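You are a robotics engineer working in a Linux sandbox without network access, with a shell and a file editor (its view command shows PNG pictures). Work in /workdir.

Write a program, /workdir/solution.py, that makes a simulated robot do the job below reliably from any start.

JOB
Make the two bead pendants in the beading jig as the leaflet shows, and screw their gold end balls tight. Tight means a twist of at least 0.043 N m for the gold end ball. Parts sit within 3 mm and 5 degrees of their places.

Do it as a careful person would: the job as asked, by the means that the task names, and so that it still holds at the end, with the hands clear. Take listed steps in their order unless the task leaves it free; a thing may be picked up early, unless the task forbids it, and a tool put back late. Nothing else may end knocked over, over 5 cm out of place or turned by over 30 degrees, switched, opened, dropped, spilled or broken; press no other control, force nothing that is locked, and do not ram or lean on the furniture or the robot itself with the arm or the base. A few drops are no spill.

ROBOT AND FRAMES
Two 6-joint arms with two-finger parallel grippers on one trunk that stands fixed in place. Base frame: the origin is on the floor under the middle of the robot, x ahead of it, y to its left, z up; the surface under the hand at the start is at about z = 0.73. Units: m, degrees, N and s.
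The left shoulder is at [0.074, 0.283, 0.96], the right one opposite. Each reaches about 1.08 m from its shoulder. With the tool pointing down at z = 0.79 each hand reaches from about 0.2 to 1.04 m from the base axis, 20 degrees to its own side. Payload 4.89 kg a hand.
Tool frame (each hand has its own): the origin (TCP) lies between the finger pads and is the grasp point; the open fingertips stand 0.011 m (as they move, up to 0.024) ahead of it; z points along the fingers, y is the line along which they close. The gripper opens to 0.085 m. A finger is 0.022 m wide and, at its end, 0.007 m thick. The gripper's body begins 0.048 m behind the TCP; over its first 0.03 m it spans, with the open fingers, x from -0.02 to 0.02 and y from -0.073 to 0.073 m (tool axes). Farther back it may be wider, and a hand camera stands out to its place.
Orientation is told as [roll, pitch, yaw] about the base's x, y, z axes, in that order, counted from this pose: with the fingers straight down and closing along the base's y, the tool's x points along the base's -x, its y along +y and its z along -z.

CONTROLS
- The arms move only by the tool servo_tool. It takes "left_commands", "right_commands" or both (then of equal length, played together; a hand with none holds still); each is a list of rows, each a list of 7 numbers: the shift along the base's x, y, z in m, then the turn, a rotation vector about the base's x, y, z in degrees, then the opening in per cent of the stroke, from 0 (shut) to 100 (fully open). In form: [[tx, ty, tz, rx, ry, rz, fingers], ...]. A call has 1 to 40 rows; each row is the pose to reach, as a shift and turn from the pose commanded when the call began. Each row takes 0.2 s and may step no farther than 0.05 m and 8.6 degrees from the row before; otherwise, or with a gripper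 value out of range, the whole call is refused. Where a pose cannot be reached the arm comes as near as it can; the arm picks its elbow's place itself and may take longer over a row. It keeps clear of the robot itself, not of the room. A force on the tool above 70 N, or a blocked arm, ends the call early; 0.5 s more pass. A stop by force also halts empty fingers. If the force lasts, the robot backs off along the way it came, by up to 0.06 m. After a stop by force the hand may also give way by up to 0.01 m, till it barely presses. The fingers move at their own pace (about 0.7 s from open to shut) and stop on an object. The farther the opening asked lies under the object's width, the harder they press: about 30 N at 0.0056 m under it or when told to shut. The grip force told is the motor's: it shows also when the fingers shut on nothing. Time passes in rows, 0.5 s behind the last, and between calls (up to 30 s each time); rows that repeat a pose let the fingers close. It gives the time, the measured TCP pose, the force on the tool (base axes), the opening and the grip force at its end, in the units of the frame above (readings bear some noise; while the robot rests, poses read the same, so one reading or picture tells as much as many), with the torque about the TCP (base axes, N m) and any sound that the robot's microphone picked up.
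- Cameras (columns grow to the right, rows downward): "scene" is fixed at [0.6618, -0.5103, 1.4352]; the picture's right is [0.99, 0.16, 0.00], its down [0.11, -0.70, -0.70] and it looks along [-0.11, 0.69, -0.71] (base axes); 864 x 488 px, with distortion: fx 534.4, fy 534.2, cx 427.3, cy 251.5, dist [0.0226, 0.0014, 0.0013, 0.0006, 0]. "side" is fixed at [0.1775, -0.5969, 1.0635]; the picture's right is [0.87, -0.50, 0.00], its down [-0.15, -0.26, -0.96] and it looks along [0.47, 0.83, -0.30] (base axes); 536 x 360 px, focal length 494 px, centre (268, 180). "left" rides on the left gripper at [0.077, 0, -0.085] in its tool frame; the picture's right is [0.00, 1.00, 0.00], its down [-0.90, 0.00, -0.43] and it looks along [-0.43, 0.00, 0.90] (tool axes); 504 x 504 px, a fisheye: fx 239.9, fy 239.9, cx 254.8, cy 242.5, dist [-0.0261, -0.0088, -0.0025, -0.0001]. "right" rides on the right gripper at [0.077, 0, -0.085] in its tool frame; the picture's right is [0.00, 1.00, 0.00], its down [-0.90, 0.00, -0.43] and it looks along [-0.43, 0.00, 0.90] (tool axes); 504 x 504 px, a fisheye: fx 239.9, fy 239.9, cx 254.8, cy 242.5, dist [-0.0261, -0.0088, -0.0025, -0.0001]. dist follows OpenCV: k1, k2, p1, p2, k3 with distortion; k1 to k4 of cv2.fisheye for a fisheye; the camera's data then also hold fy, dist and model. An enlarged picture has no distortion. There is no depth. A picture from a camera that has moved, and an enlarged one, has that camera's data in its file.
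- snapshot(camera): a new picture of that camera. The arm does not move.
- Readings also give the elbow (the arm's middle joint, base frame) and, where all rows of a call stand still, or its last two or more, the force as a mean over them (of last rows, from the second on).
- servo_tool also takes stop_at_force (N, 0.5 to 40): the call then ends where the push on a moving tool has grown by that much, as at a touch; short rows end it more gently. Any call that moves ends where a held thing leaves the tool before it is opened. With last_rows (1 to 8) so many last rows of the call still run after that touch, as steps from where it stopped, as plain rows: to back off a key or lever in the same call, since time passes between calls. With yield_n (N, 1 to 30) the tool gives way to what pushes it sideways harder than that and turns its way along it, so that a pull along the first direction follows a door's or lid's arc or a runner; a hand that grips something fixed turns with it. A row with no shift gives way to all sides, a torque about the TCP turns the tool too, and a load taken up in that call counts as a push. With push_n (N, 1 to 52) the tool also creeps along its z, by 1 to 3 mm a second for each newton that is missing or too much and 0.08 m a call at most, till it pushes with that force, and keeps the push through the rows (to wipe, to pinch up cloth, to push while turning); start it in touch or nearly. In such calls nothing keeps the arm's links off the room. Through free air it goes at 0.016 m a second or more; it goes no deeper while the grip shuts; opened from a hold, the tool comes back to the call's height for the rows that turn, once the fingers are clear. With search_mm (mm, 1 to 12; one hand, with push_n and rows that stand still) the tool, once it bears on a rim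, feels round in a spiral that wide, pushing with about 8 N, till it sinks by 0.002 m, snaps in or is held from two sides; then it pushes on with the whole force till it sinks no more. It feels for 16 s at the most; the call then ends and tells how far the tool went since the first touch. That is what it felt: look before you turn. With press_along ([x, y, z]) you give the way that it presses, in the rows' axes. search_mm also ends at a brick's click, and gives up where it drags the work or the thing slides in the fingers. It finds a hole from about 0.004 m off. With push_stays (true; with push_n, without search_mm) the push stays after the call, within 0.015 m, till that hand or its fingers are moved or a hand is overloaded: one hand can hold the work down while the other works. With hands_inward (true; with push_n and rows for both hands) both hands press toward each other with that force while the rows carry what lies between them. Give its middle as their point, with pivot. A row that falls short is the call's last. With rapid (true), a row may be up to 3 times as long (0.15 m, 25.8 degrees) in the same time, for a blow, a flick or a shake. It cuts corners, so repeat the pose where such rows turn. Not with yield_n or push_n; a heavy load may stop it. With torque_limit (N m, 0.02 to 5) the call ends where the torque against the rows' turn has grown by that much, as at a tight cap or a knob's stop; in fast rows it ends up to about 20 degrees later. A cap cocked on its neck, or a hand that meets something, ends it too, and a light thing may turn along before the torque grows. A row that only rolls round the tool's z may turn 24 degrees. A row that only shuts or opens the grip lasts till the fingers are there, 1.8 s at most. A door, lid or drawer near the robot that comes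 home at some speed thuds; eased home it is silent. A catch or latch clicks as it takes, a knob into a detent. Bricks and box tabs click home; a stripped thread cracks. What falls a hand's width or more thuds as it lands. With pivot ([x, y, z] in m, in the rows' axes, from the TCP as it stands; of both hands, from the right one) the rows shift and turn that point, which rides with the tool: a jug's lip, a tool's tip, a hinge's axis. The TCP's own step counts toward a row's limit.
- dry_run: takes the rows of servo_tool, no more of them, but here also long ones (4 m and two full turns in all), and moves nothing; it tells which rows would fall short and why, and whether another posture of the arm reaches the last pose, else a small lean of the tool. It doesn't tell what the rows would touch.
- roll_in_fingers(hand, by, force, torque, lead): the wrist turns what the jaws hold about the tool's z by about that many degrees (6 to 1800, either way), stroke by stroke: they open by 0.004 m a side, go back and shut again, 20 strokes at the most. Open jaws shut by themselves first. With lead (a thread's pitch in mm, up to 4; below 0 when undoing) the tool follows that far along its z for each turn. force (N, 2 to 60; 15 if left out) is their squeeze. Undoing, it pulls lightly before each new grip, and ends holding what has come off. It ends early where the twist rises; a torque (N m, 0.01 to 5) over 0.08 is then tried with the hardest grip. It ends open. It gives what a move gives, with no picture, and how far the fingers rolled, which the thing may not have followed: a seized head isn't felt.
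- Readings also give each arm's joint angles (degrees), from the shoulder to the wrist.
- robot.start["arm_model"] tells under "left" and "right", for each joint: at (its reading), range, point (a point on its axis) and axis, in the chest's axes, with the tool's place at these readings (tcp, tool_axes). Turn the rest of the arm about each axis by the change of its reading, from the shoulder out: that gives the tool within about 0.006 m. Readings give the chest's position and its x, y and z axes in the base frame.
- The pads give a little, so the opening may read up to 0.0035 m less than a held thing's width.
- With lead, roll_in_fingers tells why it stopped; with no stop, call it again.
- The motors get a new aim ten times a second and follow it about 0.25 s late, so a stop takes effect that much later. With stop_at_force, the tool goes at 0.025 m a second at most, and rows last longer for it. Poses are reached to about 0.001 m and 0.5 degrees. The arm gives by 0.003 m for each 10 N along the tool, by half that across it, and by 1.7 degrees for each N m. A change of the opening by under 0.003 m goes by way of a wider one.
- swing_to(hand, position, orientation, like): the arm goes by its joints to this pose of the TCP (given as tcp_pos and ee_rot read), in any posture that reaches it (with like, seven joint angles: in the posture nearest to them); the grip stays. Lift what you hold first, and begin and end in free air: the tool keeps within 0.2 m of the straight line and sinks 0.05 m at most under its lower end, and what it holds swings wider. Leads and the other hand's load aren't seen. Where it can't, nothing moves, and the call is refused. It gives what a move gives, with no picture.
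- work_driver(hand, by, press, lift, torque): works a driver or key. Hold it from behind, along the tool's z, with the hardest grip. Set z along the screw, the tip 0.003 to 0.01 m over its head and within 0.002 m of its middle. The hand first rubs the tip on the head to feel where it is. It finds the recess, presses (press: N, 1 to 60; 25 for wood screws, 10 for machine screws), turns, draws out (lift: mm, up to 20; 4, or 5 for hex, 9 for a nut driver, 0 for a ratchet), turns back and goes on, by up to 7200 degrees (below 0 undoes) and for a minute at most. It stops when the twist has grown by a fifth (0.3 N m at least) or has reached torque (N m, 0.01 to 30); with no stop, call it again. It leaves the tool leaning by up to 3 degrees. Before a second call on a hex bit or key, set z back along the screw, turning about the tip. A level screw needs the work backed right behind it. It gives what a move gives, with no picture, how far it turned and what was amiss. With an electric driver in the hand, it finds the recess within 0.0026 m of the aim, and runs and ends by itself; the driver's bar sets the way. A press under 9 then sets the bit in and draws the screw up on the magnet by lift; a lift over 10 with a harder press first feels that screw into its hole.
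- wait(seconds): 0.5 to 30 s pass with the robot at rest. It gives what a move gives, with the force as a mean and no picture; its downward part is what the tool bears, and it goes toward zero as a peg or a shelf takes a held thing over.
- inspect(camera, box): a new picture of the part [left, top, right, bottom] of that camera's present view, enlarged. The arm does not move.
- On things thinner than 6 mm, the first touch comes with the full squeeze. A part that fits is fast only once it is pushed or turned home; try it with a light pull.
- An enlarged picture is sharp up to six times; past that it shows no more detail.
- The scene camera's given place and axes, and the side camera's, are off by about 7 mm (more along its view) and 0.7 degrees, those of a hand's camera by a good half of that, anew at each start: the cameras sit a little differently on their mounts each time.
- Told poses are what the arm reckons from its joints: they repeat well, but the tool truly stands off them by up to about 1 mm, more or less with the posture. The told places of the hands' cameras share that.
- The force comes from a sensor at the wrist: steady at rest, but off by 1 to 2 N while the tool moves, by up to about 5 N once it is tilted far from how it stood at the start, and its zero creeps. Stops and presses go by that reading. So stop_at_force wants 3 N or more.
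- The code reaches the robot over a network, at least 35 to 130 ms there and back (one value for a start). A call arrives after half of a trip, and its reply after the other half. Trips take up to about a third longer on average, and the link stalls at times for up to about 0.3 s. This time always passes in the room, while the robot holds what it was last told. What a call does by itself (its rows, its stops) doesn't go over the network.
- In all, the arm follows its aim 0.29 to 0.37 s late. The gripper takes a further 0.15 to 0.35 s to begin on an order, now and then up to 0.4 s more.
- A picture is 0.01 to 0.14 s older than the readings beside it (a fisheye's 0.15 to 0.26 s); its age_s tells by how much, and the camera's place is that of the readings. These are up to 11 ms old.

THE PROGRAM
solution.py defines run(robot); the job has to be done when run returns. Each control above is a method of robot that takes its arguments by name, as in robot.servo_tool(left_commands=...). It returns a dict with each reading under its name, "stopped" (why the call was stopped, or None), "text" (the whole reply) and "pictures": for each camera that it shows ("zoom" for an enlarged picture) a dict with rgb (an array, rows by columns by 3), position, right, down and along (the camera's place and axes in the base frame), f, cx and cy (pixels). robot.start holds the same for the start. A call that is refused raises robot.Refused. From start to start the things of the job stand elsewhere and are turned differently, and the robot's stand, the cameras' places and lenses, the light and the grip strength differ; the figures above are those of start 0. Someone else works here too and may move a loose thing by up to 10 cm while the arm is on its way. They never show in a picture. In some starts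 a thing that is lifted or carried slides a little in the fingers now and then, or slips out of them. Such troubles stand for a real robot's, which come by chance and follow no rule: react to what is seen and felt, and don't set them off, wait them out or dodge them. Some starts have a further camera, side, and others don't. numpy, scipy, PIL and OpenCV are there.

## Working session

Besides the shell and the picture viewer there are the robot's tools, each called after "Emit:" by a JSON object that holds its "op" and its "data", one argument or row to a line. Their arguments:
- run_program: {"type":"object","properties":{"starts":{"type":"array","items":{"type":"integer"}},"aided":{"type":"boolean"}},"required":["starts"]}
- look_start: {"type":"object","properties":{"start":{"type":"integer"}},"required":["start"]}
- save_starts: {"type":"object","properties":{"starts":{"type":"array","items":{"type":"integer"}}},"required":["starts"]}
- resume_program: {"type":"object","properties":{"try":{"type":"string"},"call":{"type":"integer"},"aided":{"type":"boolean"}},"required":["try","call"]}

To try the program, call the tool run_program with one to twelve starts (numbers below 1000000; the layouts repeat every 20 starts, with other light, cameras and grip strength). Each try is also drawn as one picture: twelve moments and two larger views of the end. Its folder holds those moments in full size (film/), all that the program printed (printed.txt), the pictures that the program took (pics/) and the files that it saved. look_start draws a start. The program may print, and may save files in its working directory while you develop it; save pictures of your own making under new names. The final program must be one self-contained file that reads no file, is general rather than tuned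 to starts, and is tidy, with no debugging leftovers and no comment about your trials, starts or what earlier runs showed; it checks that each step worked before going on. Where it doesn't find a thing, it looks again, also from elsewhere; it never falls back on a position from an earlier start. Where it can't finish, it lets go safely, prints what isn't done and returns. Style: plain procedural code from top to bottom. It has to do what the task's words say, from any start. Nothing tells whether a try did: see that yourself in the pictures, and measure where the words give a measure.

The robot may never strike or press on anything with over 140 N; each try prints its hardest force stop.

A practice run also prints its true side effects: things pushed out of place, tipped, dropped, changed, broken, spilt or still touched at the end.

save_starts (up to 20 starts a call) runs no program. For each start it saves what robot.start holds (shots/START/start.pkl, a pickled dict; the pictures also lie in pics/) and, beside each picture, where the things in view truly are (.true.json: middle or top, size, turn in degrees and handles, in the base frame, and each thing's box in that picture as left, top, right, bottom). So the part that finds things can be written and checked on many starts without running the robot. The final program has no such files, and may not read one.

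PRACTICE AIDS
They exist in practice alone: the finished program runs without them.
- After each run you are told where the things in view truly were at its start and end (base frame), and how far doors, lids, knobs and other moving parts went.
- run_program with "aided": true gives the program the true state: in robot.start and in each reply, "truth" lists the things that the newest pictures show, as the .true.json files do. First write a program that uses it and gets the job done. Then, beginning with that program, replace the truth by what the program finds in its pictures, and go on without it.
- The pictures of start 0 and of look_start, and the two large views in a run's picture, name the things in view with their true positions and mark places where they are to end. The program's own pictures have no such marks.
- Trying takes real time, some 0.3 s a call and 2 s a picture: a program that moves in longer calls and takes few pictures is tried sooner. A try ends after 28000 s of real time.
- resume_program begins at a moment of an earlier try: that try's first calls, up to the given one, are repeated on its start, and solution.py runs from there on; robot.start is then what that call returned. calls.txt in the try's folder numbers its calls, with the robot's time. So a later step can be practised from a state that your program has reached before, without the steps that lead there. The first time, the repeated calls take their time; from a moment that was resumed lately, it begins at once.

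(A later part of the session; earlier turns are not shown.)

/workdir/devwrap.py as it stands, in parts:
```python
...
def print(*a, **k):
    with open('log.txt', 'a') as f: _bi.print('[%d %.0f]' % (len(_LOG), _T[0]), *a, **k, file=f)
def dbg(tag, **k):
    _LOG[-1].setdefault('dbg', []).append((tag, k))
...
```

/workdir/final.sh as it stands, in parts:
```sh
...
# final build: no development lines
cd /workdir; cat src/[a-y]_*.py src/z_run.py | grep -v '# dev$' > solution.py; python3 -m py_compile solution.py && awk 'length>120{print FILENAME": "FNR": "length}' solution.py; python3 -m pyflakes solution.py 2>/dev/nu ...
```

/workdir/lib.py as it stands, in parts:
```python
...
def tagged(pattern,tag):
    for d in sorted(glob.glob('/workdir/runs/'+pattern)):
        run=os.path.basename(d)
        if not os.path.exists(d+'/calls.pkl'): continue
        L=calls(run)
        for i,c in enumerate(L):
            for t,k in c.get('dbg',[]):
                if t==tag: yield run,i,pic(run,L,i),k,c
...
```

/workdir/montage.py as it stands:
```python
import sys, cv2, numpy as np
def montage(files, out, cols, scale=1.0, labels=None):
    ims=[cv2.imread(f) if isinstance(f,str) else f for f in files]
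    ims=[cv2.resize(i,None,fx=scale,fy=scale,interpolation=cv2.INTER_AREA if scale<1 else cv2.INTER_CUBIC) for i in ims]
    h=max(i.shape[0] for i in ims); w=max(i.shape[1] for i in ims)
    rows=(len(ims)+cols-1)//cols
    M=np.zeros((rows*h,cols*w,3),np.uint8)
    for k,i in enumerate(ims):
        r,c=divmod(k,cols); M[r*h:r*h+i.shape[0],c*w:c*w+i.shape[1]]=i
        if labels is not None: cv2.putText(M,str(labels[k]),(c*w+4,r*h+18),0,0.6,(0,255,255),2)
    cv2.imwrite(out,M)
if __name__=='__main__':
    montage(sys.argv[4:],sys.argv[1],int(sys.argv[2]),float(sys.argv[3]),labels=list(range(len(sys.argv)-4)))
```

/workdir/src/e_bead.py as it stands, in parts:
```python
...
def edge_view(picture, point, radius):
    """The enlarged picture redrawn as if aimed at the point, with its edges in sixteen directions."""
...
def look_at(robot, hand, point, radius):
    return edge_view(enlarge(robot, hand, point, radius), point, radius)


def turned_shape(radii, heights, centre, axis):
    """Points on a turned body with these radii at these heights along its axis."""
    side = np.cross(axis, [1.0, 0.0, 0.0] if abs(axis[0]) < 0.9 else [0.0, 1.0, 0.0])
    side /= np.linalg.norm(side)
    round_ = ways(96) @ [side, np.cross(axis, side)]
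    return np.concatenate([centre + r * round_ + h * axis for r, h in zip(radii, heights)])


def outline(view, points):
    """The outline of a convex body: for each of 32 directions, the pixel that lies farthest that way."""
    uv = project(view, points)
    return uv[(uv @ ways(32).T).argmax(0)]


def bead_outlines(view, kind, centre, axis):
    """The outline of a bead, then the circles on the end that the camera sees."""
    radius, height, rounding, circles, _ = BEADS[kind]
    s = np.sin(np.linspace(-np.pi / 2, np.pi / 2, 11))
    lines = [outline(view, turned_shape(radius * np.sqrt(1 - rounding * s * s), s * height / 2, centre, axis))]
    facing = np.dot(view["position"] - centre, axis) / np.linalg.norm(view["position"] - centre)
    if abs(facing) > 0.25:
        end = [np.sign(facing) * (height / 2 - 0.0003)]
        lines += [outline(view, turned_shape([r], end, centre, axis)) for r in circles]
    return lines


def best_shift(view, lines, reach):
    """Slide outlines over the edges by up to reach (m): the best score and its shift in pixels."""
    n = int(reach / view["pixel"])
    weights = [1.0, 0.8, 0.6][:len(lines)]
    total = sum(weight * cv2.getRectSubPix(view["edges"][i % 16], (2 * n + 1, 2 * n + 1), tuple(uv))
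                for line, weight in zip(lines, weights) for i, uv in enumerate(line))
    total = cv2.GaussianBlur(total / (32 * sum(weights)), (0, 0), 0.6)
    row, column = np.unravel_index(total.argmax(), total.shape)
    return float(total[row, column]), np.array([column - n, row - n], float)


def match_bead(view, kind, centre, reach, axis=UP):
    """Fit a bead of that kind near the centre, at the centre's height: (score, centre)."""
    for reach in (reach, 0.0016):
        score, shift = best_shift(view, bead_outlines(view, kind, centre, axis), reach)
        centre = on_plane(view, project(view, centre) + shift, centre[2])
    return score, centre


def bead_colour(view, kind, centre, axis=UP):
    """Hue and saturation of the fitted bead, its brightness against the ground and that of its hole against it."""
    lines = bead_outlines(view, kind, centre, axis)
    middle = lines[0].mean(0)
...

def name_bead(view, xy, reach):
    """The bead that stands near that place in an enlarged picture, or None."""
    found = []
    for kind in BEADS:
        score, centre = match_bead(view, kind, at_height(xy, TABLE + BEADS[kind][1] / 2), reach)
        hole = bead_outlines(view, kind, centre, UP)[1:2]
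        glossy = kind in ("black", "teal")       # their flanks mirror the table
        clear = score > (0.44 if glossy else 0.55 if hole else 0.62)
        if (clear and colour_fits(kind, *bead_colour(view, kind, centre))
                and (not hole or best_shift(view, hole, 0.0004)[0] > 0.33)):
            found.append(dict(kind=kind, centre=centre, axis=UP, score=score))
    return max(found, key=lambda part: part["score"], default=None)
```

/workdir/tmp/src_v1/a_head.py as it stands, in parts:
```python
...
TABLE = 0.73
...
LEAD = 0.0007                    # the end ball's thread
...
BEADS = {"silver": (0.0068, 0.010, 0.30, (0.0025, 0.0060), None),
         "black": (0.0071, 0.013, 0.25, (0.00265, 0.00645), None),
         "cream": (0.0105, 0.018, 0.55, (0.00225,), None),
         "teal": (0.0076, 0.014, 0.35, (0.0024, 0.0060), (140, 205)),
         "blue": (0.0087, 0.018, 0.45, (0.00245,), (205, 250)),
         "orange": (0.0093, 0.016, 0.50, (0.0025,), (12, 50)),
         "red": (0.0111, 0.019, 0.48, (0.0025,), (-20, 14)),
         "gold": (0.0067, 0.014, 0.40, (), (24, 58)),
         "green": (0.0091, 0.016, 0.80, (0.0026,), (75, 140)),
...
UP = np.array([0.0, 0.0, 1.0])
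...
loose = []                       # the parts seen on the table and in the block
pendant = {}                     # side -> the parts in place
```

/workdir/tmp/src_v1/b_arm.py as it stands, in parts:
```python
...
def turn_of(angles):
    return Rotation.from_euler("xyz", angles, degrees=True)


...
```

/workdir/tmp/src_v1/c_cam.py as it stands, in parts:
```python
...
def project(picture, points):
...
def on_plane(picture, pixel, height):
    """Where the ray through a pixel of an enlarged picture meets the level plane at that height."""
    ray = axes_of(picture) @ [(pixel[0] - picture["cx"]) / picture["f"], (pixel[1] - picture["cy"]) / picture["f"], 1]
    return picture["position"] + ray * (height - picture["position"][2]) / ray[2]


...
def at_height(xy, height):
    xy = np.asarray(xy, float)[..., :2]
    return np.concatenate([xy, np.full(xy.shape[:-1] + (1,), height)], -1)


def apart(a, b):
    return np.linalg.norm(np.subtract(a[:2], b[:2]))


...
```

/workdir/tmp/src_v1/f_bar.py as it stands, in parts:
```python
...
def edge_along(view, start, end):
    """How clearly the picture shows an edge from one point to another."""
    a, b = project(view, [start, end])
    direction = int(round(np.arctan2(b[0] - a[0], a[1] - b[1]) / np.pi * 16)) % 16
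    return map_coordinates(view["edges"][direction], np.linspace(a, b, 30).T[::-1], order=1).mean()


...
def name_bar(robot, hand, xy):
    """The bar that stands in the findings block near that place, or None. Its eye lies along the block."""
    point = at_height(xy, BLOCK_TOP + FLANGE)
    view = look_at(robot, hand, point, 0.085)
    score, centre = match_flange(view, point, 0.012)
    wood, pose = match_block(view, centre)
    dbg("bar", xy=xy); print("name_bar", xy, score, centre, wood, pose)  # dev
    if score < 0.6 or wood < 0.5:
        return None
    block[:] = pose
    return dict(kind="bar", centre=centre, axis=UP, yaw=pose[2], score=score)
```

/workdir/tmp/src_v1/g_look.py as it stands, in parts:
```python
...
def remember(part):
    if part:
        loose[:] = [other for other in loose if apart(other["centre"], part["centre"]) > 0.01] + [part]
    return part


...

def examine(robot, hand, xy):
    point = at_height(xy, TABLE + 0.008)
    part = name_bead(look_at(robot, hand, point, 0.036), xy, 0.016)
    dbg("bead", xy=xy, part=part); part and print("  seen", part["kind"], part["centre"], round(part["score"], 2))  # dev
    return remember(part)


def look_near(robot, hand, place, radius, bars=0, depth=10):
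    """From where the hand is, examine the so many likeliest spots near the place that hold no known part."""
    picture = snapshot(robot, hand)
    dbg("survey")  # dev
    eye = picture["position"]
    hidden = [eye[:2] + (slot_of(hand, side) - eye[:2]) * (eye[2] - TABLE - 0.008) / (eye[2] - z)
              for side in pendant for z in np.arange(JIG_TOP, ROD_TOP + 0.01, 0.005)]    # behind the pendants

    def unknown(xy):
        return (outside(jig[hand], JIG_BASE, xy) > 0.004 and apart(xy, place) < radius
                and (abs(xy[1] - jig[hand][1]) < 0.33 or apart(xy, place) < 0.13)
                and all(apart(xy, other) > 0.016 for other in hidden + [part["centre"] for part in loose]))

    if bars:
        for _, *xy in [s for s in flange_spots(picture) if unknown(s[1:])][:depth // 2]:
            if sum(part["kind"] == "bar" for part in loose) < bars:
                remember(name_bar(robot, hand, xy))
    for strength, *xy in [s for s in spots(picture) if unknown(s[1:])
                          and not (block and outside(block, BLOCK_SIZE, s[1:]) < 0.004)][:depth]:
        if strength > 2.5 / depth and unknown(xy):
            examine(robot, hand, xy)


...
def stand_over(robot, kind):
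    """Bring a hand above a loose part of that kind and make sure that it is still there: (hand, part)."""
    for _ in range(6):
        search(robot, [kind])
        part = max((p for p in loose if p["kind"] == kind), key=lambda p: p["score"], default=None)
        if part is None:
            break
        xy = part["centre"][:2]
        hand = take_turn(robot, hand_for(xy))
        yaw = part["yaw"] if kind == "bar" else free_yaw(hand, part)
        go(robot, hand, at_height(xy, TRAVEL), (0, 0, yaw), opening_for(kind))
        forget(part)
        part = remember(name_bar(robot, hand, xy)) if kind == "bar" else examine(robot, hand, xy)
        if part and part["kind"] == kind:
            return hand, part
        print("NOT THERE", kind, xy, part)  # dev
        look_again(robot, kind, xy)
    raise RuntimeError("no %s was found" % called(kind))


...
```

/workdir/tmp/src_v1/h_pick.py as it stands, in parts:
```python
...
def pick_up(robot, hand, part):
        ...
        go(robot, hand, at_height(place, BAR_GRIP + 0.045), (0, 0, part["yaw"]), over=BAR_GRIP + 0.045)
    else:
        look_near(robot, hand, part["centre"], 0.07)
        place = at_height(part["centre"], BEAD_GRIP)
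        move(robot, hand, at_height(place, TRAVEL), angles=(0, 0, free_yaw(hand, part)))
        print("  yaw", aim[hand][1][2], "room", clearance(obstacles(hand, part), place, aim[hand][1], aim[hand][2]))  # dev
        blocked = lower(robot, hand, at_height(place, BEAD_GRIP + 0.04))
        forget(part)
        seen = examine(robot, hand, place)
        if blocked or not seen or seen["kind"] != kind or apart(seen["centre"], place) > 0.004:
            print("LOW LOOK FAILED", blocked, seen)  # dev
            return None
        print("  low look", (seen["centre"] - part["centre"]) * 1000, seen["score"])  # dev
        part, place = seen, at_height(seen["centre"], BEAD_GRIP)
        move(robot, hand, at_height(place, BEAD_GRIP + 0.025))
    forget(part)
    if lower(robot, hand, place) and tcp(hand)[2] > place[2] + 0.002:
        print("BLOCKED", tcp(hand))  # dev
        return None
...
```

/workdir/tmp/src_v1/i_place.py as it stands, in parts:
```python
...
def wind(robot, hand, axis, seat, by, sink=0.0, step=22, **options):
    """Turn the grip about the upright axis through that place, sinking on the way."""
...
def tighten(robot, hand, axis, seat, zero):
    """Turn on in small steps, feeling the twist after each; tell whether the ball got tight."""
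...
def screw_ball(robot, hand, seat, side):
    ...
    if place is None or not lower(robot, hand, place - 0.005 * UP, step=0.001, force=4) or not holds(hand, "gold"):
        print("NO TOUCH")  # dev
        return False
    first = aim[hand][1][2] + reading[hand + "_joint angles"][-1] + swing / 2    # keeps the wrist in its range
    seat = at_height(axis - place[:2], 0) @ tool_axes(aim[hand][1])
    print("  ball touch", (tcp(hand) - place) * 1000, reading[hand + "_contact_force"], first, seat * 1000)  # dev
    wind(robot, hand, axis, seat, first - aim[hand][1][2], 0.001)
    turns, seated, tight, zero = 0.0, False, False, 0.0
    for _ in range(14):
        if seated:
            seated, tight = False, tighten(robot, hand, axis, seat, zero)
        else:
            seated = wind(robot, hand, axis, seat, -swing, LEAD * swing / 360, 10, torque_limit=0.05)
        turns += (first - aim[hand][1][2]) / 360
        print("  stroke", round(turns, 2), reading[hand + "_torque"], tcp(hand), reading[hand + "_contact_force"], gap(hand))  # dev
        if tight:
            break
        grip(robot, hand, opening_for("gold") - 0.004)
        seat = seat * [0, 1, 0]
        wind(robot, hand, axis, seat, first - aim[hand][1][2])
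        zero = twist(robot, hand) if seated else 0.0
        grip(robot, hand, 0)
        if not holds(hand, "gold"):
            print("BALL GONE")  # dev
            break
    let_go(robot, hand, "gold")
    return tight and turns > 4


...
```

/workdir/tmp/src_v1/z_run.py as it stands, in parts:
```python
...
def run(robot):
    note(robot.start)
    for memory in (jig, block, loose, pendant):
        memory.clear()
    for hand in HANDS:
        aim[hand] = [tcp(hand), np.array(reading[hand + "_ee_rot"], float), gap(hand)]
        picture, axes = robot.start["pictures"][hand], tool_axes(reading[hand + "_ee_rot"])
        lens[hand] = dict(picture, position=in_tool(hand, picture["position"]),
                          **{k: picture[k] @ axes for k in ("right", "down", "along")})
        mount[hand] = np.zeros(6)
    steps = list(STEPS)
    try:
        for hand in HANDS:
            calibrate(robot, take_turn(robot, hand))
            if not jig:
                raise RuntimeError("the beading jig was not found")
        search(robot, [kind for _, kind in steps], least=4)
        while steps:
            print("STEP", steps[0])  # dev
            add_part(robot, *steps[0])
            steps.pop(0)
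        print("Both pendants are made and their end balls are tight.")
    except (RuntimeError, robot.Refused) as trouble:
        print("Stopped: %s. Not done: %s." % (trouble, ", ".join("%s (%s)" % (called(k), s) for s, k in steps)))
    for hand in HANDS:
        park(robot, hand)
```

```bash
cd /workdir && python3 - <<'E'
def sub(f,a,b):
    s=open(f).read(); assert s.count(a)==1,(f,a,s.count(a)); open(f,'w').write(s.replace(a,b))
sub('src/e_bead.py','''def name_bead(view, xy, reach):
    """The bead that stands near that place in an enlarged picture, or None."""''','''def name_beads(view, xy, reach):
    """The beads near that place in an enlarged picture."""''')
sub('src/e_bead.py','''    return max(found, key=lambda part: part["score"], default=None)
''','''    return [part for part in found if all(
        other["score"] <= part["score"] or apart(other["centre"], part["centre"]) > 0.012 for other in found)]
''')
sub('src/g_look.py','''def examine(robot, hand, xy):
    point = at_height(xy, TABLE + 0.008)
    part = name_bead(look_at(robot, hand, point, 0.036), xy, 0.016)
    dbg("bead", xy=xy, part=part); part and print("  seen", part["kind"], part["centre"], round(part["score"], 2))  # dev
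    return remember(part)
''','''def examine(robot, hand, xy, kind=None):
    """Note the beads near that place; give the one of that kind, or None."""
    view = look_at(robot, hand, at_height(xy, TABLE + 0.008), 0.036)
    parts = {part["kind"]: remember(part) for part in name_beads(view, xy, 0.016)}
    dbg("bead", xy=xy, parts=parts); [print("  seen", part["kind"], part["centre"], round(part["score"], 2), part["axis"]) for part in parts.values()]  # dev
    return parts.get(kind)
''')
sub('src/g_look.py','strength > 2.5 / depth','strength > 1.5 / depth')
sub('src/g_look.py','''else examine(robot, hand, xy)
        if part and part["kind"] == kind:
''','''else examine(robot, hand, xy, kind)
        if part:
''')
sub('src/h_pick.py','''        seen = examine(robot, hand, place)
        if blocked or not seen or seen["kind"] != kind or apart(seen["centre"], place) > 0.004:
''','''        seen = examine(robot, hand, place, kind)
        if blocked or not seen or apart(seen["centre"], place) > 0.004:
''')
sub('src/i_place.py','''    for _ in range(14):
        if seated:
            seated, tight = False, tighten(robot, hand, axis, seat, zero)
        else:
            seated = wind(robot, hand, axis, seat, -swing, LEAD * swing / 360, 10, torque_limit=0.05)
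''','''    for _ in range(24):
        if seated:
            seated, tight = False, tighten(robot, hand, axis, seat, zero)
        else:                    # a stop in the first turns is the sensor's noise, not the ball's seat
            seated = wind(robot, hand, axis, seat, -swing, LEAD * swing / 360, 10, torque_limit=0.05) and turns > 4
''')
sub('src/i_place.py','''        if tight:
            break
''','''        if tight or turns > 12:
            break
''')
sub('src/i_place.py','return tight and turns > 4','return tight')
E
cat ev5.py; cat tmp/z_drop.py; cat ev1.py ev2.py
```

```text
from lib import *
import sys,time
def tilted(tilt,yaw): return turn_of((0,-tilt,yaw)).apply(UP)
def rest_height(kind,axis):
    radius,height,rounding=BEADS[kind][:3]; s=np.linspace(-1,1,21)
    return TABLE+np.max(radius*np.sqrt(1-rounding*s*s)*np.hypot(*axis[:2])+s*height/2*abs(axis[2]))
ims=[];lab=[]
for pat in sys.argv[1:]:
  for run,i,p,k,c in tagged(pat,'fallen'):
    kind=k['kind']; T=[t for t in c['reply']['truth'] if kind in t['name']]
    if not T: continue
    t=min(T,key=lambda t:apart(t['centre'],k['t']['centre']))
    if t['tilt']<5 or (t['tilt']>175 and kind!='gold'): continue
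    xy=np.array(k['t']['centre'][:2]); v=edge_view(p,at_height(xy,TABLE+0.008),0.036)
    t0=time.time(); F={}
    for tilt in (0,48,90):
        F[tilt]=max(((*match_bead(v,kind,at_height(xy,rest_height(kind,tilted(tilt,y))),0.016,tilted(tilt,y)),y) for y in range(0,[1,360,180][(0,48,90).index(tilt)],10)),key=lambda f:f[0])
    tilt=max(F,key=lambda x:F[x][0]); s,cc,y=F[tilt]; ax=tilted(tilt,y)
    print(kind,t['tilt'],t['yaw'],{a:(round(f[0],2),f[2]) for a,f in F.items()},np.round((cc-t['centre'])*1000,1),np.round(bead_colour(v,kind,cc,ax),2),round(time.time()-t0,2))
    u=project(v,cc); h=int(0.016/v['pixel']); b=cv2.getRectSubPix(v['rgb'],(2*h,2*h),tuple(u)); kk=200/(2*h)
    b=cv2.resize(np.uint8(np.clip(b,0,255))[...,::-1],(200,200),interpolation=cv2.INTER_CUBIC)
    for ln in bead_outlines(v,kind,cc,ax):
        for q in ln: cv2.circle(b,tuple(np.round((q-u+h)*kk).astype(int)),1,(0,255,255),-1)
    ims.append(b); lab.append(f"{t['tilt']}>{tilt} {s:.2f}")
montage(ims,'tmp/m2.png',8,1,lab)


def run(robot):
    note(robot.start)
    for hand in HANDS:
        aim[hand] = [tcp(hand), np.array(reading[hand + "_ee_rot"], float), gap(hand)]
        picture, axes = robot.start["pictures"][hand], tool_axes(reading[hand + "_ee_rot"])
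        lens[hand] = dict(picture, position=in_tool(hand, picture["position"]),
                          **{k: picture[k] @ axes for k in ("right", "down", "along")})
        mount[hand] = np.zeros(6)
    calibrate(robot, take_turn(robot, "left"))
    kinds = [k for _, k in STEPS if k != "bar"]
    search(robot, kinds, least=4)
    for n, part in enumerate([p for p in loose if p["kind"] in kinds and apart(p["centre"], SHOULDER["left"]) < 0.86]):
        hand, kind = "left", part["kind"]
        go(robot, hand, at_height(part["centre"], TRAVEL), (0, 0, 0), opening_for(kind))
        if not pick_up(robot, hand, part):
            continue
        move(robot, hand, at_height(aim[hand][0], TRAVEL))
        d = jig[hand][:2] - part["centre"][:2]; d /= np.linalg.norm(d)
        step = (0.04, 0.02)[n % 2]
        p0 = aim[hand][0] - at_height(d, 0) * step * 5
        move(robot, hand, p0)
        w = 2 * BEADS[kind][0] + 0.004
        play(robot, hand, [(p0 + at_height(d, 0) * step * k, aim[hand][1], 0 if k < 2 else w + 0.01) for k in range(1, 9)])
        robot.wait(seconds=2)
        go(robot, hand, at_height(within_reach(hand, part["centre"]), SURVEY), opening=STROKE)
        snapshot(robot, hand)
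        T = sorted([t for t in robot.truth if kind in t["name"]], key=lambda t: apart(t["centre"], part["centre"]))
        print("DROP", kind, step, [(np.round(np.array(t["centre"]) - at_height(part["centre"], 0), 3).tolist(), t["tilt"]) for t in T[:1]], "dir", np.round(d, 1))
        for t in T[:1]:
            if abs(t["centre"][2] - 0.74) < 0.01 and apart(t["centre"], SHOULDER[hand]) < 0.87:
                for z in (SURVEY, TRAVEL):
                    go(robot, hand, at_height(np.add(t["centre"][:2], (0.05, -0.06) if z == SURVEY else 0), z), opening=STROKE if z == SURVEY else opening_for(kind))
                    look_at(robot, hand, at_height(t["centre"], TABLE + 0.008), 0.036); dbg("fallen", kind=kind, t=t)
                loose.append(dict(kind="green", centre=np.array(t["centre"])))
from lib import *
import sys
rows=[]; white={}
def jigwhite(run):
    if run not in white:
        L=calls(run); W={}
        J=truth(int(run.split('start')[1]))
        for i,c in enumerate(L):
            if c['name']=='inspect' and not c.get('dbg') and c['kw']['camera'] not in W:
                p=pic(run,L,i,False)
                s=int(run.split('start')[1])%20
                sc=spot_jig(p)
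                pts=at_height(grid(np.array(sc[1:3])-[0.008,0.02],(0.016,0.04),0.002),JIG_TOP)
                W[c['kw']['camera']]=np.median(sample(p,pts)[0].reshape(-1,3),0)
        white[run]=W; print(run,W)
    return white[run]
for pat in sys.argv[1:]:
  for run,i,p,k,c in tagged(pat,'bead'):
    xy=np.array(k['xy'][:2]); point=at_height(xy,TABLE+0.008)
    v=edge_view(p,point,0.036)
    T=[t for t in c['reply'].get('truth') or [] if t['name'][-4:] in('bead','ball') and t['centre'][2]<0.745]+[t for t in truth(int(run.split('start')[1])) if t['name'][:3] in('gre','pur')]
    t=min(T,key=lambda t:apart(t['centre'],xy),default=None); true=t['name'].split()[0] if t and apart(t['centre'],xy)<0.019 else None
    fits={}
    for kind in BEADS:
        s,cc=match_bead(v,kind,at_height(xy,TABLE+BEADS[kind][1]/2),0.016)
        fits[kind]=(s,cc,bead_colour(v,kind,cc))
    rows.append(dict(run=run,i=i,true=true,t=t,fits=fits,h=p['position'][2]-TABLE,white=jigwhite(run).get(c['kw']['camera']),view={k:(x.astype(np.uint8) if k=='rgb' else x) for k,x in v.items() if k!='edges'}))
pickle.dump(rows,open('tmp/ev1.pkl','wb'))
from lib import *
rows=pickle.load(open('tmp/ev1.pkl','rb'))
np.set_printoptions(precision=2)
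for kind in BEADS:
    for lo,hi in((0.28,1),(0,0.28)):
        v=np.array([np.r_[r['fits'][kind][0],apart(r['fits'][kind][1],r['t']['centre'])*1000,r['fits'][kind][2]] for r in rows if r['true']==kind and lo<r['h']<hi])
        if len(v): print(kind[:6],'far ' if lo else 'near',len(v),v.min(0),np.median(v,0)[:2],v.max(0))
ims=[];lab=[]
for r in rows:
    ok=sorted([(f[0],k) for k,f in r['fits'].items() if colour_fits(k,*f[2])],reverse=True)
    got=ok[0] if ok else (0,None)
    if (r['true'] and (got[1]!=r['true'] or got[0]<0.55)) or (not r['true'] and got[0]>0.42):
        ims.append(cv2.resize(r['view']['rgb'],(160,160),interpolation=cv2.INTER_AREA)[...,::-1].copy()); lab.append(f"{str(r['true'])[:3]}>{str(got[1])[:3]} {got[0]:.2f}")
print(len(rows),len(ims))
montage(ims[:72],'tmp/m1.png',12,1,lab)
```

```bash
cd /workdir && cat > tmp/fv.py <<'E'
import sys; sys.path.insert(0,'/workdir')
from lib import *
ims=[];lab=[]
for run,i,p,k,c in tagged('017*','fallen'):
    kind=k['kind']; T=[t for t in c['reply']['truth'] if kind in t['name']]
    if not T: continue
    t=min(T,key=lambda t:apart(t['centre'],k['t']['centre']))
    if t['tilt']<5 and kind!='gold' or (t['tilt']>175 and kind!='gold') or p['position'][2]>1: continue
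    cc=np.array(t['centre']); v=edge_view(p,cc,0.016)
    print(run,t)
    ims.append(cv2.resize(np.uint8(np.clip(v['rgb'],0,255))[...,::-1],(280,280),interpolation=cv2.INTER_CUBIC)); lab.append(f"{kind} {t['tilt']} {t['yaw']}")
montage(ims,'tmp/m2.png',6,1,lab)
E
python3 tmp/fv.py
```

```text
017_start39 {'name': 'gold end ball', 'centre': [0.656, 0.295, 0.737], 'size': [0.014, 0.014, 0.014], 'yaw': 45.0, 'tilt': 0, 'foot_top_z': [0.73, 0.744]}
017_start39 {'name': 'gold end ball', 'centre': [0.471, 0.05, 0.736], 'size': [0.014, 0.014, 0.014], 'yaw': -73.0, 'tilt': 88, 'foot_top_z': [0.727, 0.746]}
017_start40 {'name': 'gold end ball', 'centre': [0.424, 0.195, 0.736], 'size': [0.014, 0.014, 0.014], 'yaw': 27.0, 'tilt': 88, 'foot_top_z': [0.727, 0.746]}
017_start40 {'name': 'red melon bead', 'centre': [0.649, 0.397, 0.741], 'size': [0.023, 0.023, 0.019], 'yaw': 82.0, 'tilt': 49, 'foot_top_z': [0.723, 0.759]}
017_start40 {'name': 'gold end ball', 'centre': [0.376, -0.238, 0.736], 'size': [0.014, 0.014, 0.014], 'yaw': 4.0, 'tilt': 88, 'foot_top_z': [0.727, 0.746]}
017_start40 {'name': 'teal barrel bead', 'centre': [0.587, -0.144, 0.738], 'size': [0.016, 0.016, 0.014], 'yaw': 148.0, 'tilt': 90, 'foot_top_z': [0.727, 0.748]}
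017_start41 {'name': 'cream round bead', 'centre': [0.549, -0.1, 0.74], 'size': [0.021, 0.021, 0.018], 'yaw': -89.0, 'tilt': 47, 'foot_top_z': [0.724, 0.756]}
017_start41 {'name': 'red melon bead', 'centre': [0.413, -0.071, 0.741], 'size': [0.023, 0.023, 0.019], 'yaw': 80.0, 'tilt': 131, 'foot_top_z': [0.723, 0.759]}
017_start41 {'name': 'orange round bead', 'centre': [0.418, 0.124, 0.739], 'size': [0.019, 0.019, 0.016], 'yaw': -29.0, 'tilt': 90, 'foot_top_z': [0.726, 0.752]}
017_start41 {'name': 'teal barrel bead', 'centre': [0.417, 0.294, 0.738], 'size': [0.016, 0.016, 0.014], 'yaw': -24.0, 'tilt': 90, 'foot_top_z': [0.727, 0.748]}
017_start41 {'name': 'gold end ball', 'centre': [0.614, -0.037, 0.737], 'size': [0.014, 0.014, 0.014], 'yaw': -92.0, 'tilt': 0, 'foot_top_z': [0.73, 0.744]}
```

View /workdir/tmp/m2.png

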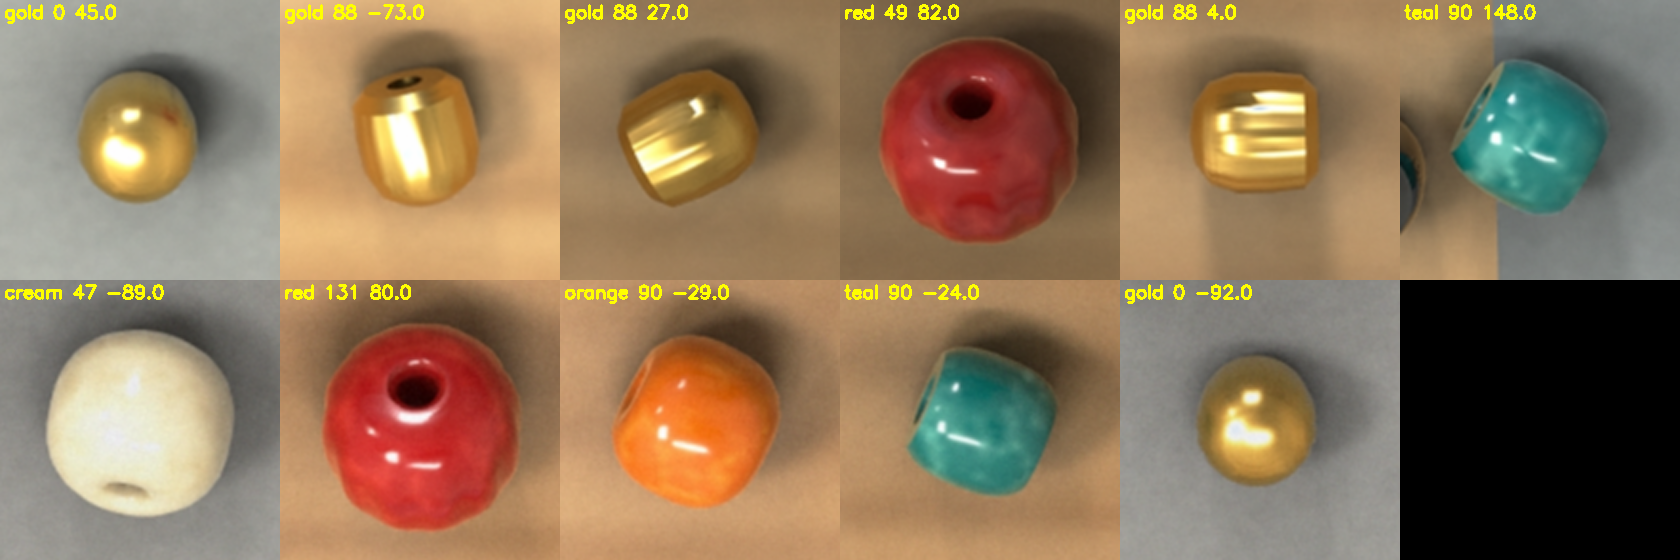

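```bash
cd /workdir && python3 - <<'E'
def sub(f,a,b):
    s=open(f).read(); assert s.count(a)==1,(f,a,s.count(a)); open(f,'w').write(s.replace(a,b))
s=open('src/e_bead.py').read()
a=s.index('def outline(view, points):')
new='''def outline(view, points):
    """32 pixels spread evenly along the outline of a convex body."""
    hull = cv2.convexHull(np.float32(project(view, points)))[:, 0]
    hull = np.vstack([hull, hull[:1]])
    run = np.r_[0, np.cumsum(np.linalg.norm(np.diff(hull, axis=0), axis=1))]
    return np.stack([np.interp(np.arange(32) / 32 * run[-1], run, part) for part in hull.T], -1)


def edges_between(view, a, b):
    """The picture's edges that run like the line from one pixel to another."""
    return view["edges"][int(round(np.arctan2(b[0] - a[0], a[1] - b[1]) / np.pi * 16)) % 16]


def profile(kind):
    """A bead's radii, and their heights along its axis. An end ball has a dome above and a bevel below."""
    radius, height, rounding, _, _ = BEADS[kind]
    s = np.sin(np.linspace(-np.pi / 2, np.pi / 2, 13))
    taper = np.where(s > 0, np.abs(s) ** 2.5, rounding * s ** 8) if kind == "gold" else rounding * s * s
    return radius * np.sqrt(1 - taper), s * height / 2


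def resting(kind, xy, axis):
    """The middle of a bead that rests on the table with its axis that way."""
    radii, heights = profile(kind)
    return at_height(xy, TABLE + np.max(radii * np.hypot(*axis[:2]) - heights * axis[2]))


def bead_outlines(view, kind, centre, axis):
    """The outline of a bead, then the circles on the end that the camera sees."""
    _, height, _, circles, _ = BEADS[kind]
    lines = [outline(view, turned_shape(*profile(kind), centre, axis))]
    facing = np.dot(view["position"] - centre, axis) / np.linalg.norm(view["position"] - centre)
    if facing < -0.25 or facing > 0.25 and kind != "gold":
        end = [np.sign(facing) * (height / 2 - 0.0003)]
        lines += [outline(view, turned_shape([r], end, centre, axis)) for r in circles]
    return lines


def best_shift(view, lines, reach):
    """Slide outlines over the edges by up to reach (m): the best score and its shift in pixels."""
    n = int(reach / view["pixel"])
    weights = [1.0, 0.8, 0.6][:len(lines)]
    total = sum(weight * cv2.getRectSubPix(edges_between(view, line[i - 2], line[i]), (2 * n + 1,) * 2, line[i - 1])
                for line, weight in zip(lines, weights) for i in range(32))
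    total = cv2.GaussianBlur(total / (32 * sum(weights)), (0, 0), 0.6)
    row, column = np.unravel_index(total.argmax(), total.shape)
    return float(total[row, column]), np.array([column - n, row - n], float)


def match_bead(view, kind, centre, reach, axis=UP):
    """Fit a bead of that kind near the centre, at the centre's height: (score, centre)."""
    for reach in (reach, 0.0016):
        score, shift = best_shift(view, bead_outlines(view, kind, centre, axis), reach)
        centre = on_plane(view, project(view, centre) + shift, centre[2])
    return score, centre


def fit_bead(views, kind, xy, reach):
    """The bead of that kind that best explains the pictures: upright, or tipped if such a bead may have fallen."""
    lies = [(0, 0)]
    if kind in astray:
        lies += [(90, yaw) for yaw in range(-90, 270 if kind == "gold" else 90, 10)]
        lies += [(180, 0)] if kind == "gold" else [(48, yaw) for yaw in range(-180, 180, 15)]
    fits = []
    for tilt, yaw in lies:
        axis = turn_of((0, -tilt, yaw)).apply(UP)
        scores, centres = zip(*[match_bead(view, kind, resting(kind, xy, axis), reach, axis) for view in views])
        fits.append(dict(kind=kind, centre=np.median(centres, axis=0), axis=axis, tilt=tilt, yaw=yaw,
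                         score=np.mean(scores)))
    return max(fits, key=lambda part: part["score"] - 0.05 * bool(part["tilt"]))


def bead_colour(view, part):
    """Hue and saturation of the fitted bead, its brightness against the ground and that of its top against it."""
    kind, centre, axis = part["kind"], part["centre"], part["axis"]
    lines = bead_outlines(view, kind, centre, axis)
    middle = lines[0].mean(0)

    def median_in(line, hole=None):
        mask = cv2.fillPoly(np.zeros(view["rgb"].shape[:2], np.uint8), [np.int32(line)], 1)
        if hole is not None:
            cv2.fillPoly(mask, [np.int32(hole)], 0)
        return np.median(view["rgb"][mask > 0], axis=0) + 1 if mask.any() else np.ones(3)

    body = median_in(middle + 0.85 * (lines[0] - middle), lines[1] if len(lines) > 1 else None)
    ground = median_in(middle + 1.8 * (lines[0] - middle), middle + 1.2 * (lines[0] - middle))
    top = outline(view, turned_shape([0.0018], [BEADS[kind][1] / 2], centre, axis))
    hue, saturation, _ = cv2.cvtColor(np.float32([[body]]), cv2.COLOR_RGB2HSV)[0, 0]
    return hue, saturation, body.max() / ground.max(), median_in(top).max() / body.max()


def looks_right(view, part):
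    """Whether a fitted bead is clear enough and has its kind's colour and, if it stands, its hole."""
    kind = part["kind"]
    glossy = kind in ("black", "teal")           # their flanks mirror the table
    if part["score"] < (0.44 if glossy else 0.62 if kind == "gold" else 0.55):
        return False
    hue, saturation, brightness, top = bead_colour(view, part)
    if BEADS[kind][4]:
        low, high = BEADS[kind][4]
        colour = (hue - low) % 360 < high - low and saturation > 0.3
    else:                                        # warm light tints what has no colour
        colour = saturation < (0.5 if 15 < hue < 75 else 0.28) and (brightness < 0.65) == (kind == "black")
    if kind == "gold":
        return colour and brightness > 0.6 and (top > 0.7 or part["tilt"] > 0)
    hole = bead_outlines(view, kind, part["centre"], UP)[1:2]
    return colour and (part["tilt"] > 0 or (top < 0.8 or kind == "black") and best_shift(view, hole, 0.0004)[0] > 0.33)


def name_beads(view, xy, reach):
    """The beads near that place in an enlarged picture."""
    found = [part for part in (fit_bead([view], kind, xy, reach) for kind in BEADS) if looks_right(view, part)]
    return [part for part in found if all(
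        other["score"] <= part["score"] or apart(other["centre"], part["centre"]) > 0.012 for other in found)]
'''
open('src/e_bead.py','w').write(s[:a]+new)
sub('src/f_bar.py','''    direction = int(round(np.arctan2(b[0] - a[0], a[1] - b[1]) / np.pi * 16)) % 16
    return map_coordinates(view["edges"][direction], np.linspace(a, b, 30).T[::-1], order=1).mean()
''','''    return map_coordinates(edges_between(view, a, b), np.linspace(a, b, 30).T[::-1], order=1).mean()
''')
sub('src/f_bar.py','centre=centre, axis=UP, yaw','centre=centre, tilt=0, yaw')
sub('src/a_head.py','''(0.0067, 0.014, 0.40, (), (24, 58))''','''(0.0067, 0.014, 0.45, (0.0021,), (24, 58))''')
sub('src/a_head.py','''pendant = {} ''','''astray = set()                   # the kinds of which a bead may have fallen over
pendant = {} ''')
sub('src/z_run.py','(jig, block, loose, pendant)','(jig, block, loose, astray, pendant)')
sub('src/g_look.py','part["axis"])','part["tilt"], part["yaw"])')
E
cat > ev6.py <<'E'
from lib import *
import sys,functools
truth=functools.cache(truth)
rows=[]
for pat in sys.argv[1:]:
  for run,i,p,k,c in tagged(pat,'bead'):
    xy=np.array(k['xy'][:2]); point=at_height(xy,TABLE+0.008)
    v=edge_view(p,point,0.036)
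    T=[t for t in c['reply'].get('truth') or [] if t['name'][-4:] in('bead','ball') and t['centre'][2]<0.745]+[t for t in truth(int(run.split('start')[1])) if t['name'][:3] in('gre','pur')]
    t=min(T,key=lambda t:apart(t['centre'],xy),default=None); true=t['name'].split()[0] if t and apart(t['centre'],xy)<0.019 else None
    got=name_beads(v,xy,0.016)
    rows.append(dict(run=run,i=i,true=true,t=t,got=got,T=T,h=p['position'][2]-TABLE,fit=fit_bead([v],true,xy,0.016) if true else None,rgb=cv2.resize(np.uint8(v['rgb']),(160,160),interpolation=cv2.INTER_AREA)))
pickle.dump(rows,open('tmp/ev6.pkl','wb'))
np.set_printoptions(precision=2)
for kind in BEADS:
    for lo,hi in((0.28,1),(0,0.28)):
        v=np.array([[r['fit']['score'],apart(r['fit']['centre'],r['t']['centre'])*1000] for r in rows if r['true']==kind and lo<r['h']<hi])
        if len(v): print(kind[:6],'far ' if lo else 'near',len(v),v.min(0),np.median(v,0),v.max(0))
ims=[];lab=[]
for r in rows:
    wrong=[g for g in r['got'] if not any(t['name'].startswith(g['kind']) and apart(t['centre'],g['centre'])<0.004 for t in r['T'])]
    miss=r['true'] and r['true'] not in [g['kind'] for g in r['got']]
    if wrong or miss:
        ims.append(r['rgb'][...,::-1].copy()); lab.append(f"{str(r['true'])[:3]}>"+' '.join(f"{g['kind'][:3]} {g['score']:.2f}" for g in r['got'])); print(r['run'],r['i'],lab[-1],r['fit'] and round(r['fit']['score'],2))
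print(len(rows),len(ims))
if ims: montage(ims[:72],'tmp/m1.png',10,1,lab)
E
time python3 ev6.py '016*' '019*'
```

```text
silver far  31 [0.57 0.42] [0.76 1.13] [0.85 2.93]
silver near 60 [0.72 0.05] [0.84 0.73] [0.9  1.65]
black far  14 [0.51 0.1 ] [0.65 0.67] [0.81 2.11]
black near 28 [0.5  0.14] [0.69 0.6 ] [0.8  1.21]
cream far  15 [0.86 0.23] [0.96 1.  ] [0.97 1.45]
cream near 31 [0.8  0.18] [0.89 0.63] [0.96 1.57]
teal far  28 [0.6  0.07] [0.76 0.66] [0.82 3.65]
teal near 56 [0.56 0.08] [0.7 0.7] [0.82 1.41]
blue far  14 [0.78 0.14] [0.84 0.93] [0.95 1.55]
blue near 28 [0.79 0.25] [0.86 0.58] [0.94 1.6 ]
orange far  14 [0.71 0.16] [0.88 0.58] [0.92 1.85]
orange near 28 [0.82 0.1 ] [0.9  0.62] [0.96 1.81]
red far  14 [0.8  0.26] [0.85 0.75] [0.91 2.46]
red near 28 [0.69 0.13] [0.87 0.77] [0.93 1.4 ]
gold far  28 [0.62 0.08] [0.92 0.65] [0.97 1.81]
gold near 56 [0.91 0.03] [0.94 0.57] [0.97 2.19]
green far  14 [0.71 0.09] [0.77 0.66] [0.83 1.42]
purple far  14 [0.7  0.12] [0.75 0.59] [0.8  2.24]
016_start32 90 Non>bla 0.59 None
016_start32 94 Non>bla 0.45 None
016_start34 97 Non>bla 0.58 None
016_start34 104 Non>bla 0.46 None
803 4
real	1m29.727s
user	1m29.373s
sys	0m2.302s
```

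```bash
cd /workdir && python3 - <<'E'
from lib import *
rows=pickle.load(open('tmp/ev6.pkl','rb'))
sel=[r for r in rows if (not r['true'] and r['got'])]+sorted([r for r in rows if r['true']=='gold'],key=lambda r:r['fit']['score'])[:3]+sorted([r for r in rows if r['true']=='silver'],key=lambda r:r['fit']['score'])[:3]
montage([r['rgb'][...,::-1].copy() for r in sel],'tmp/m1.png',5,2,[f"{r['true']} {r['fit'] and round(r['fit']['score'],2)} {r['run'][-2:]} {r['i']}" for r in sel])
for r in sel: print(r['got'])
E
```

```text
[{'kind': 'black', 'centre': array([ 0.6563, -0.2718,  0.7365]), 'axis': array([0., 0., 1.]), 'tilt': 0, 'yaw': 0, 'score': np.float64(0.5948213338851929)}]
[{'kind': 'black', 'centre': array([ 0.6558, -0.2447,  0.7365]), 'axis': array([0., 0., 1.]), 'tilt': 0, 'yaw': 0, 'score': np.float64(0.4466686546802521)}]
[{'kind': 'black', 'centre': array([ 0.7562, -0.2714,  0.7365]), 'axis': array([0., 0., 1.]), 'tilt': 0, 'yaw': 0, 'score': np.float64(0.58456951379776)}]
[{'kind': 'black', 'centre': array([ 0.756 , -0.2444,  0.7365]), 'axis': array([0., 0., 1.]), 'tilt': 0, 'yaw': 0, 'score': np.float64(0.4604196548461914)}]
[{'kind': 'gold', 'centre': array([0.4812, 0.0631, 0.737 ]), 'axis': array([0., 0., 1.]), 'tilt': 0, 'yaw': 0, 'score': np.float64(0.6207789778709412)}]
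[{'kind': 'gold', 'centre': array([0.4793, 0.0906, 0.737 ]), 'axis': array([0., 0., 1.]), 'tilt': 0, 'yaw': 0, 'score': np.float64(0.818413257598877)}]
[{'kind': 'gold', 'centre': array([0.4757, 0.0995, 0.737 ]), 'axis': array([0., 0., 1.]), 'tilt': 0, 'yaw': 0, 'score': np.float64(0.860639750957489)}]
[{'kind': 'silver', 'centre': array([0.5486, 0.0534, 0.735 ]), 'axis': array([0., 0., 1.]), 'tilt': 0, 'yaw': 0, 'score': np.float64(0.5684414505958557)}]
[{'kind': 'silver', 'centre': array([0.7413, 0.0965, 0.735 ]), 'axis': array([0., 0., 1.]), 'tilt': 0, 'yaw': 0, 'score': np.float64(0.6381610035896301)}]
[{'kind': 'silver', 'centre': array([ 0.5729, -0.0794,  0.735 ]), 'axis': array([0., 0., 1.]), 'tilt': 0, 'yaw': 0, 'score': np.float64(0.6395694613456726)}]
```

View /workdir/tmp/m1.png

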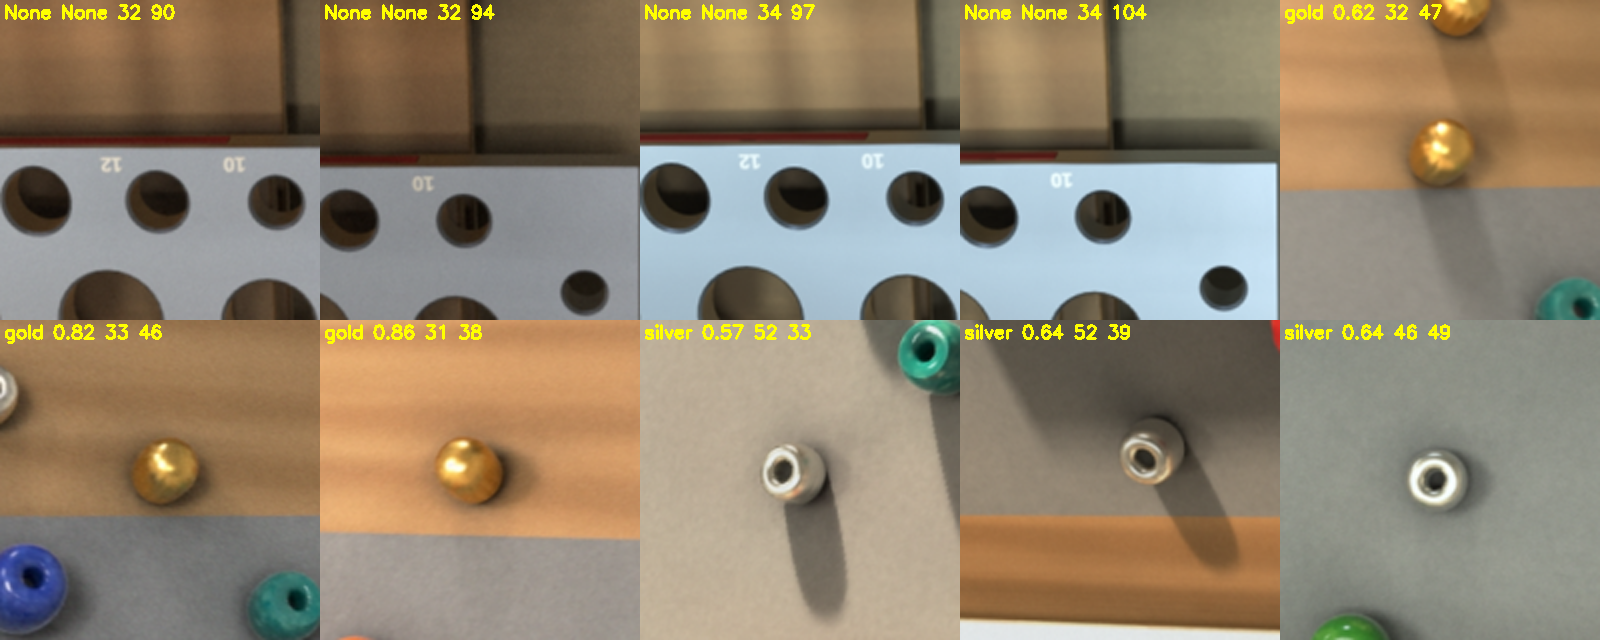

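```bash
cd /workdir && cat > tmp/bl.py <<'E'
import sys; sys.path.insert(0,'/workdir')
from lib import *
np.set_printoptions(precision=2)
F=[];Tt=[]
for pat in ['013*','014*','016*','017*','019*']:
  for run,i,p,k,c in tagged(pat,'bead'):
    xy=np.array(k['xy'][:2]); 
    T=[t for t in c['reply'].get('truth') or [] if t['name'][-4:] in('bead','ball') and t['centre'][2]<0.745 and apart(t['centre'],xy)<0.019]
    if T and not T[0]['name'].startswith('black'): continue
    v=edge_view(p,at_height(xy,TABLE+0.008),0.036)
    f=fit_bead([v],'black',xy,0.016); col=bead_colour(v,f)
    if not T and (f['score']<0.33 or col[2]>0.65 or col[1]>0.5): continue
    L=bead_outlines(v,'black',f['centre'],UP)
    m=cv2.fillPoly(np.zeros(v['rgb'].shape[:2],np.uint8),[np.int32(L[0].mean(0)+0.8*(L[0]-L[0].mean(0)))],1)
    g=v['rgb'][m>0].mean(1)
    row=[f['score']]+[best_shift(v,[l],0.0004)[0] for l in L]+list(col[1:])+[np.percentile(g,99.5)/np.median(g)]
    (Tt if T else F).append(row)
    if not T: print(run,i,np.array(row))
print(len(Tt)); print(np.percentile(Tt,[0,2,10,50,100],axis=0))
E
python3 tmp/bl.py
```

```text
013_start20 287 [0.49 0.45 0.25 0.98 0.15 0.31 0.78 5.07]
013_start20 288 [0.35 0.53 0.12 0.45 0.43 0.34 0.88 1.84]
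013_start20 328 [0.48 0.45 0.2  0.99 0.25 0.3  0.81 5.1 ]
013_start20 363 [0.5  0.45 0.24 0.98 0.15 0.31 0.81 5.05]
013_start20 364 [0.35 0.54 0.12 0.46 0.46 0.33 0.88 1.91]
013_start21 104 [0.38 0.48 0.37 0.26 0.37 0.29 0.87 1.95]
013_start21 106 [0.58 0.53 0.49 0.96 0.32 0.25 0.46 5.22]
013_start21 111 [0.34 0.45 0.27 0.29 0.33 0.3  0.72 1.34]
013_start21 112 [0.33 0.41 0.43 0.23 0.34 0.53 0.98 1.21]
013_start21 113 [0.41 0.37 0.44 0.56 0.26 0.31 0.69 3.98]
013_start21 114 [0.39 0.7  0.01 0.47 0.29 0.21 1.16 1.41]
013_start21 115 [0.36 0.66 0.   0.39 0.19 0.22 1.24 1.44]
013_start21 132 [0.37 0.29 0.5  0.47 0.43 0.54 0.74 2.68]
014_start21 103 [0.37 0.48 0.33 0.26 0.36 0.3  0.89 1.92]
014_start21 105 [0.59 0.52 0.51 0.96 0.33 0.25 0.44 5.21]
014_start21 109 [0.34 0.46 0.27 0.27 0.34 0.3  0.72 1.32]
014_start21 111 [0.39 0.71 0.01 0.46 0.29 0.22 1.04 1.41]
014_start21 112 [0.41 0.36 0.47 0.49 0.22 0.31 0.51 4.02]
014_start21 114 [0.33 0.39 0.49 0.24 0.36 0.53 1.02 1.24]
014_start21 115 [0.37 0.66 0.   0.4  0.19 0.22 1.23 1.27]
014_start21 133 [0.37 0.29 0.5  0.46 0.4  0.52 0.76 2.65]
014_start22 37 [0.47 0.44 0.17 0.99 0.1  0.52 0.46 4.56]
014_start23 37 [0.49 0.43 0.21 0.99 0.12 0.56 0.36 5.32]
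014_start23 38 [0.34 0.54 0.05 0.44 0.4  0.34 0.99 1.68]
014_start23 103 [0.37 0.47 0.41 0.26 0.35 0.28 0.69 2.24]
014_start23 105 [0.58 0.54 0.53 0.93 0.35 0.24 0.33 5.03]
014_start23 106 [0.45 0.39 0.53 0.66 0.15 0.25 0.71 4.66]
014_start23 109 [0.35 0.44 0.34 0.25 0.34 0.38 0.65 1.62]
014_start23 111 [0.42 0.72 0.09 0.45 0.29 0.23 0.65 1.2 ]
014_start23 112 [0.38 0.63 0.   0.49 0.2  0.17 1.4  2.34]
014_start23 113 [0.35 0.38 0.49 0.27 0.29 0.55 0.96 1.3 ]
014_start23 124 [0.39 0.3  0.47 0.51 0.47 0.54 0.78 2.76]
014_start23 287 [0.34 0.44 0.26 0.4  0.43 0.26 1.13 3.7 ]
014_start23 342 [0.38 0.47 0.37 0.25 0.34 0.28 0.68 2.14]
014_start23 347 [0.45 0.39 0.52 0.67 0.16 0.25 0.7  4.75]
014_start23 348 [0.36 0.44 0.35 0.25 0.34 0.38 0.64 1.61]
014_start23 350 [0.38 0.63 0.   0.5  0.17 0.17 1.38 2.32]
014_start23 351 [0.38 0.41 0.48 0.28 0.29 0.56 0.96 1.32]
014_start23 364 [0.39 0.31 0.47 0.51 0.45 0.52 0.81 2.77]
016_start32 88 [0.36 0.49 0.17 0.42 0.43 0.48 0.89 1.3 ]
016_start32 90 [0.59 0.54 0.51 0.97 0.46 0.32 0.54 4.64]
016_start32 91 [0.33 0.44 0.26 0.29 0.48 0.39 0.72 1.29]
016_start32 92 [0.42 0.76 0.07 0.46 0.48 0.3  0.59 1.27]
016_start32 93 [0.37 0.65 0.01 0.41 0.39 0.26 1.12 1.28]
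016_start32 94 [0.45 0.38 0.46 0.69 0.4  0.34 0.66 4.04]
016_start34 95 [0.38 0.49 0.34 0.31 0.36 0.28 0.77 2.11]
016_start34 97 [0.58 0.52 0.53 0.91 0.38 0.26 0.32 4.85]
016_start34 102 [0.42 0.7  0.13 0.44 0.37 0.25 0.65 1.22]
016_start34 103 [0.34 0.44 0.27 0.28 0.35 0.36 0.62 1.18]
016_start34 104 [0.46 0.41 0.44 0.88 0.19 0.26 0.59 4.62]
017_start38 77 [0.34 0.55 0.13 0.32 0.44 0.42 1.13 1.73]
017_start38 80 [0.35 0.51 0.22 0.29 0.46 0.44 1.06 1.79]
017_start38 85 [0.42 0.47 0.   0.94 0.44 0.32 0.41 4.34]
017_start38 86 [0.43 0.42 0.11 0.98 0.3  0.38 0.75 3.94]
69
[[0.5  0.37 0.51 0.48 0.02 0.27 0.06 1.58]
 [0.51 0.4  0.53 0.48 0.02 0.28 0.07 1.68]
 [0.57 0.45 0.61 0.51 0.04 0.31 0.08 2.43]
 [0.67 0.71 0.84 0.85 0.09 0.4  0.16 4.17]
 [0.81 0.96 0.98 0.96 0.3  0.53 0.98 6.68]]
```

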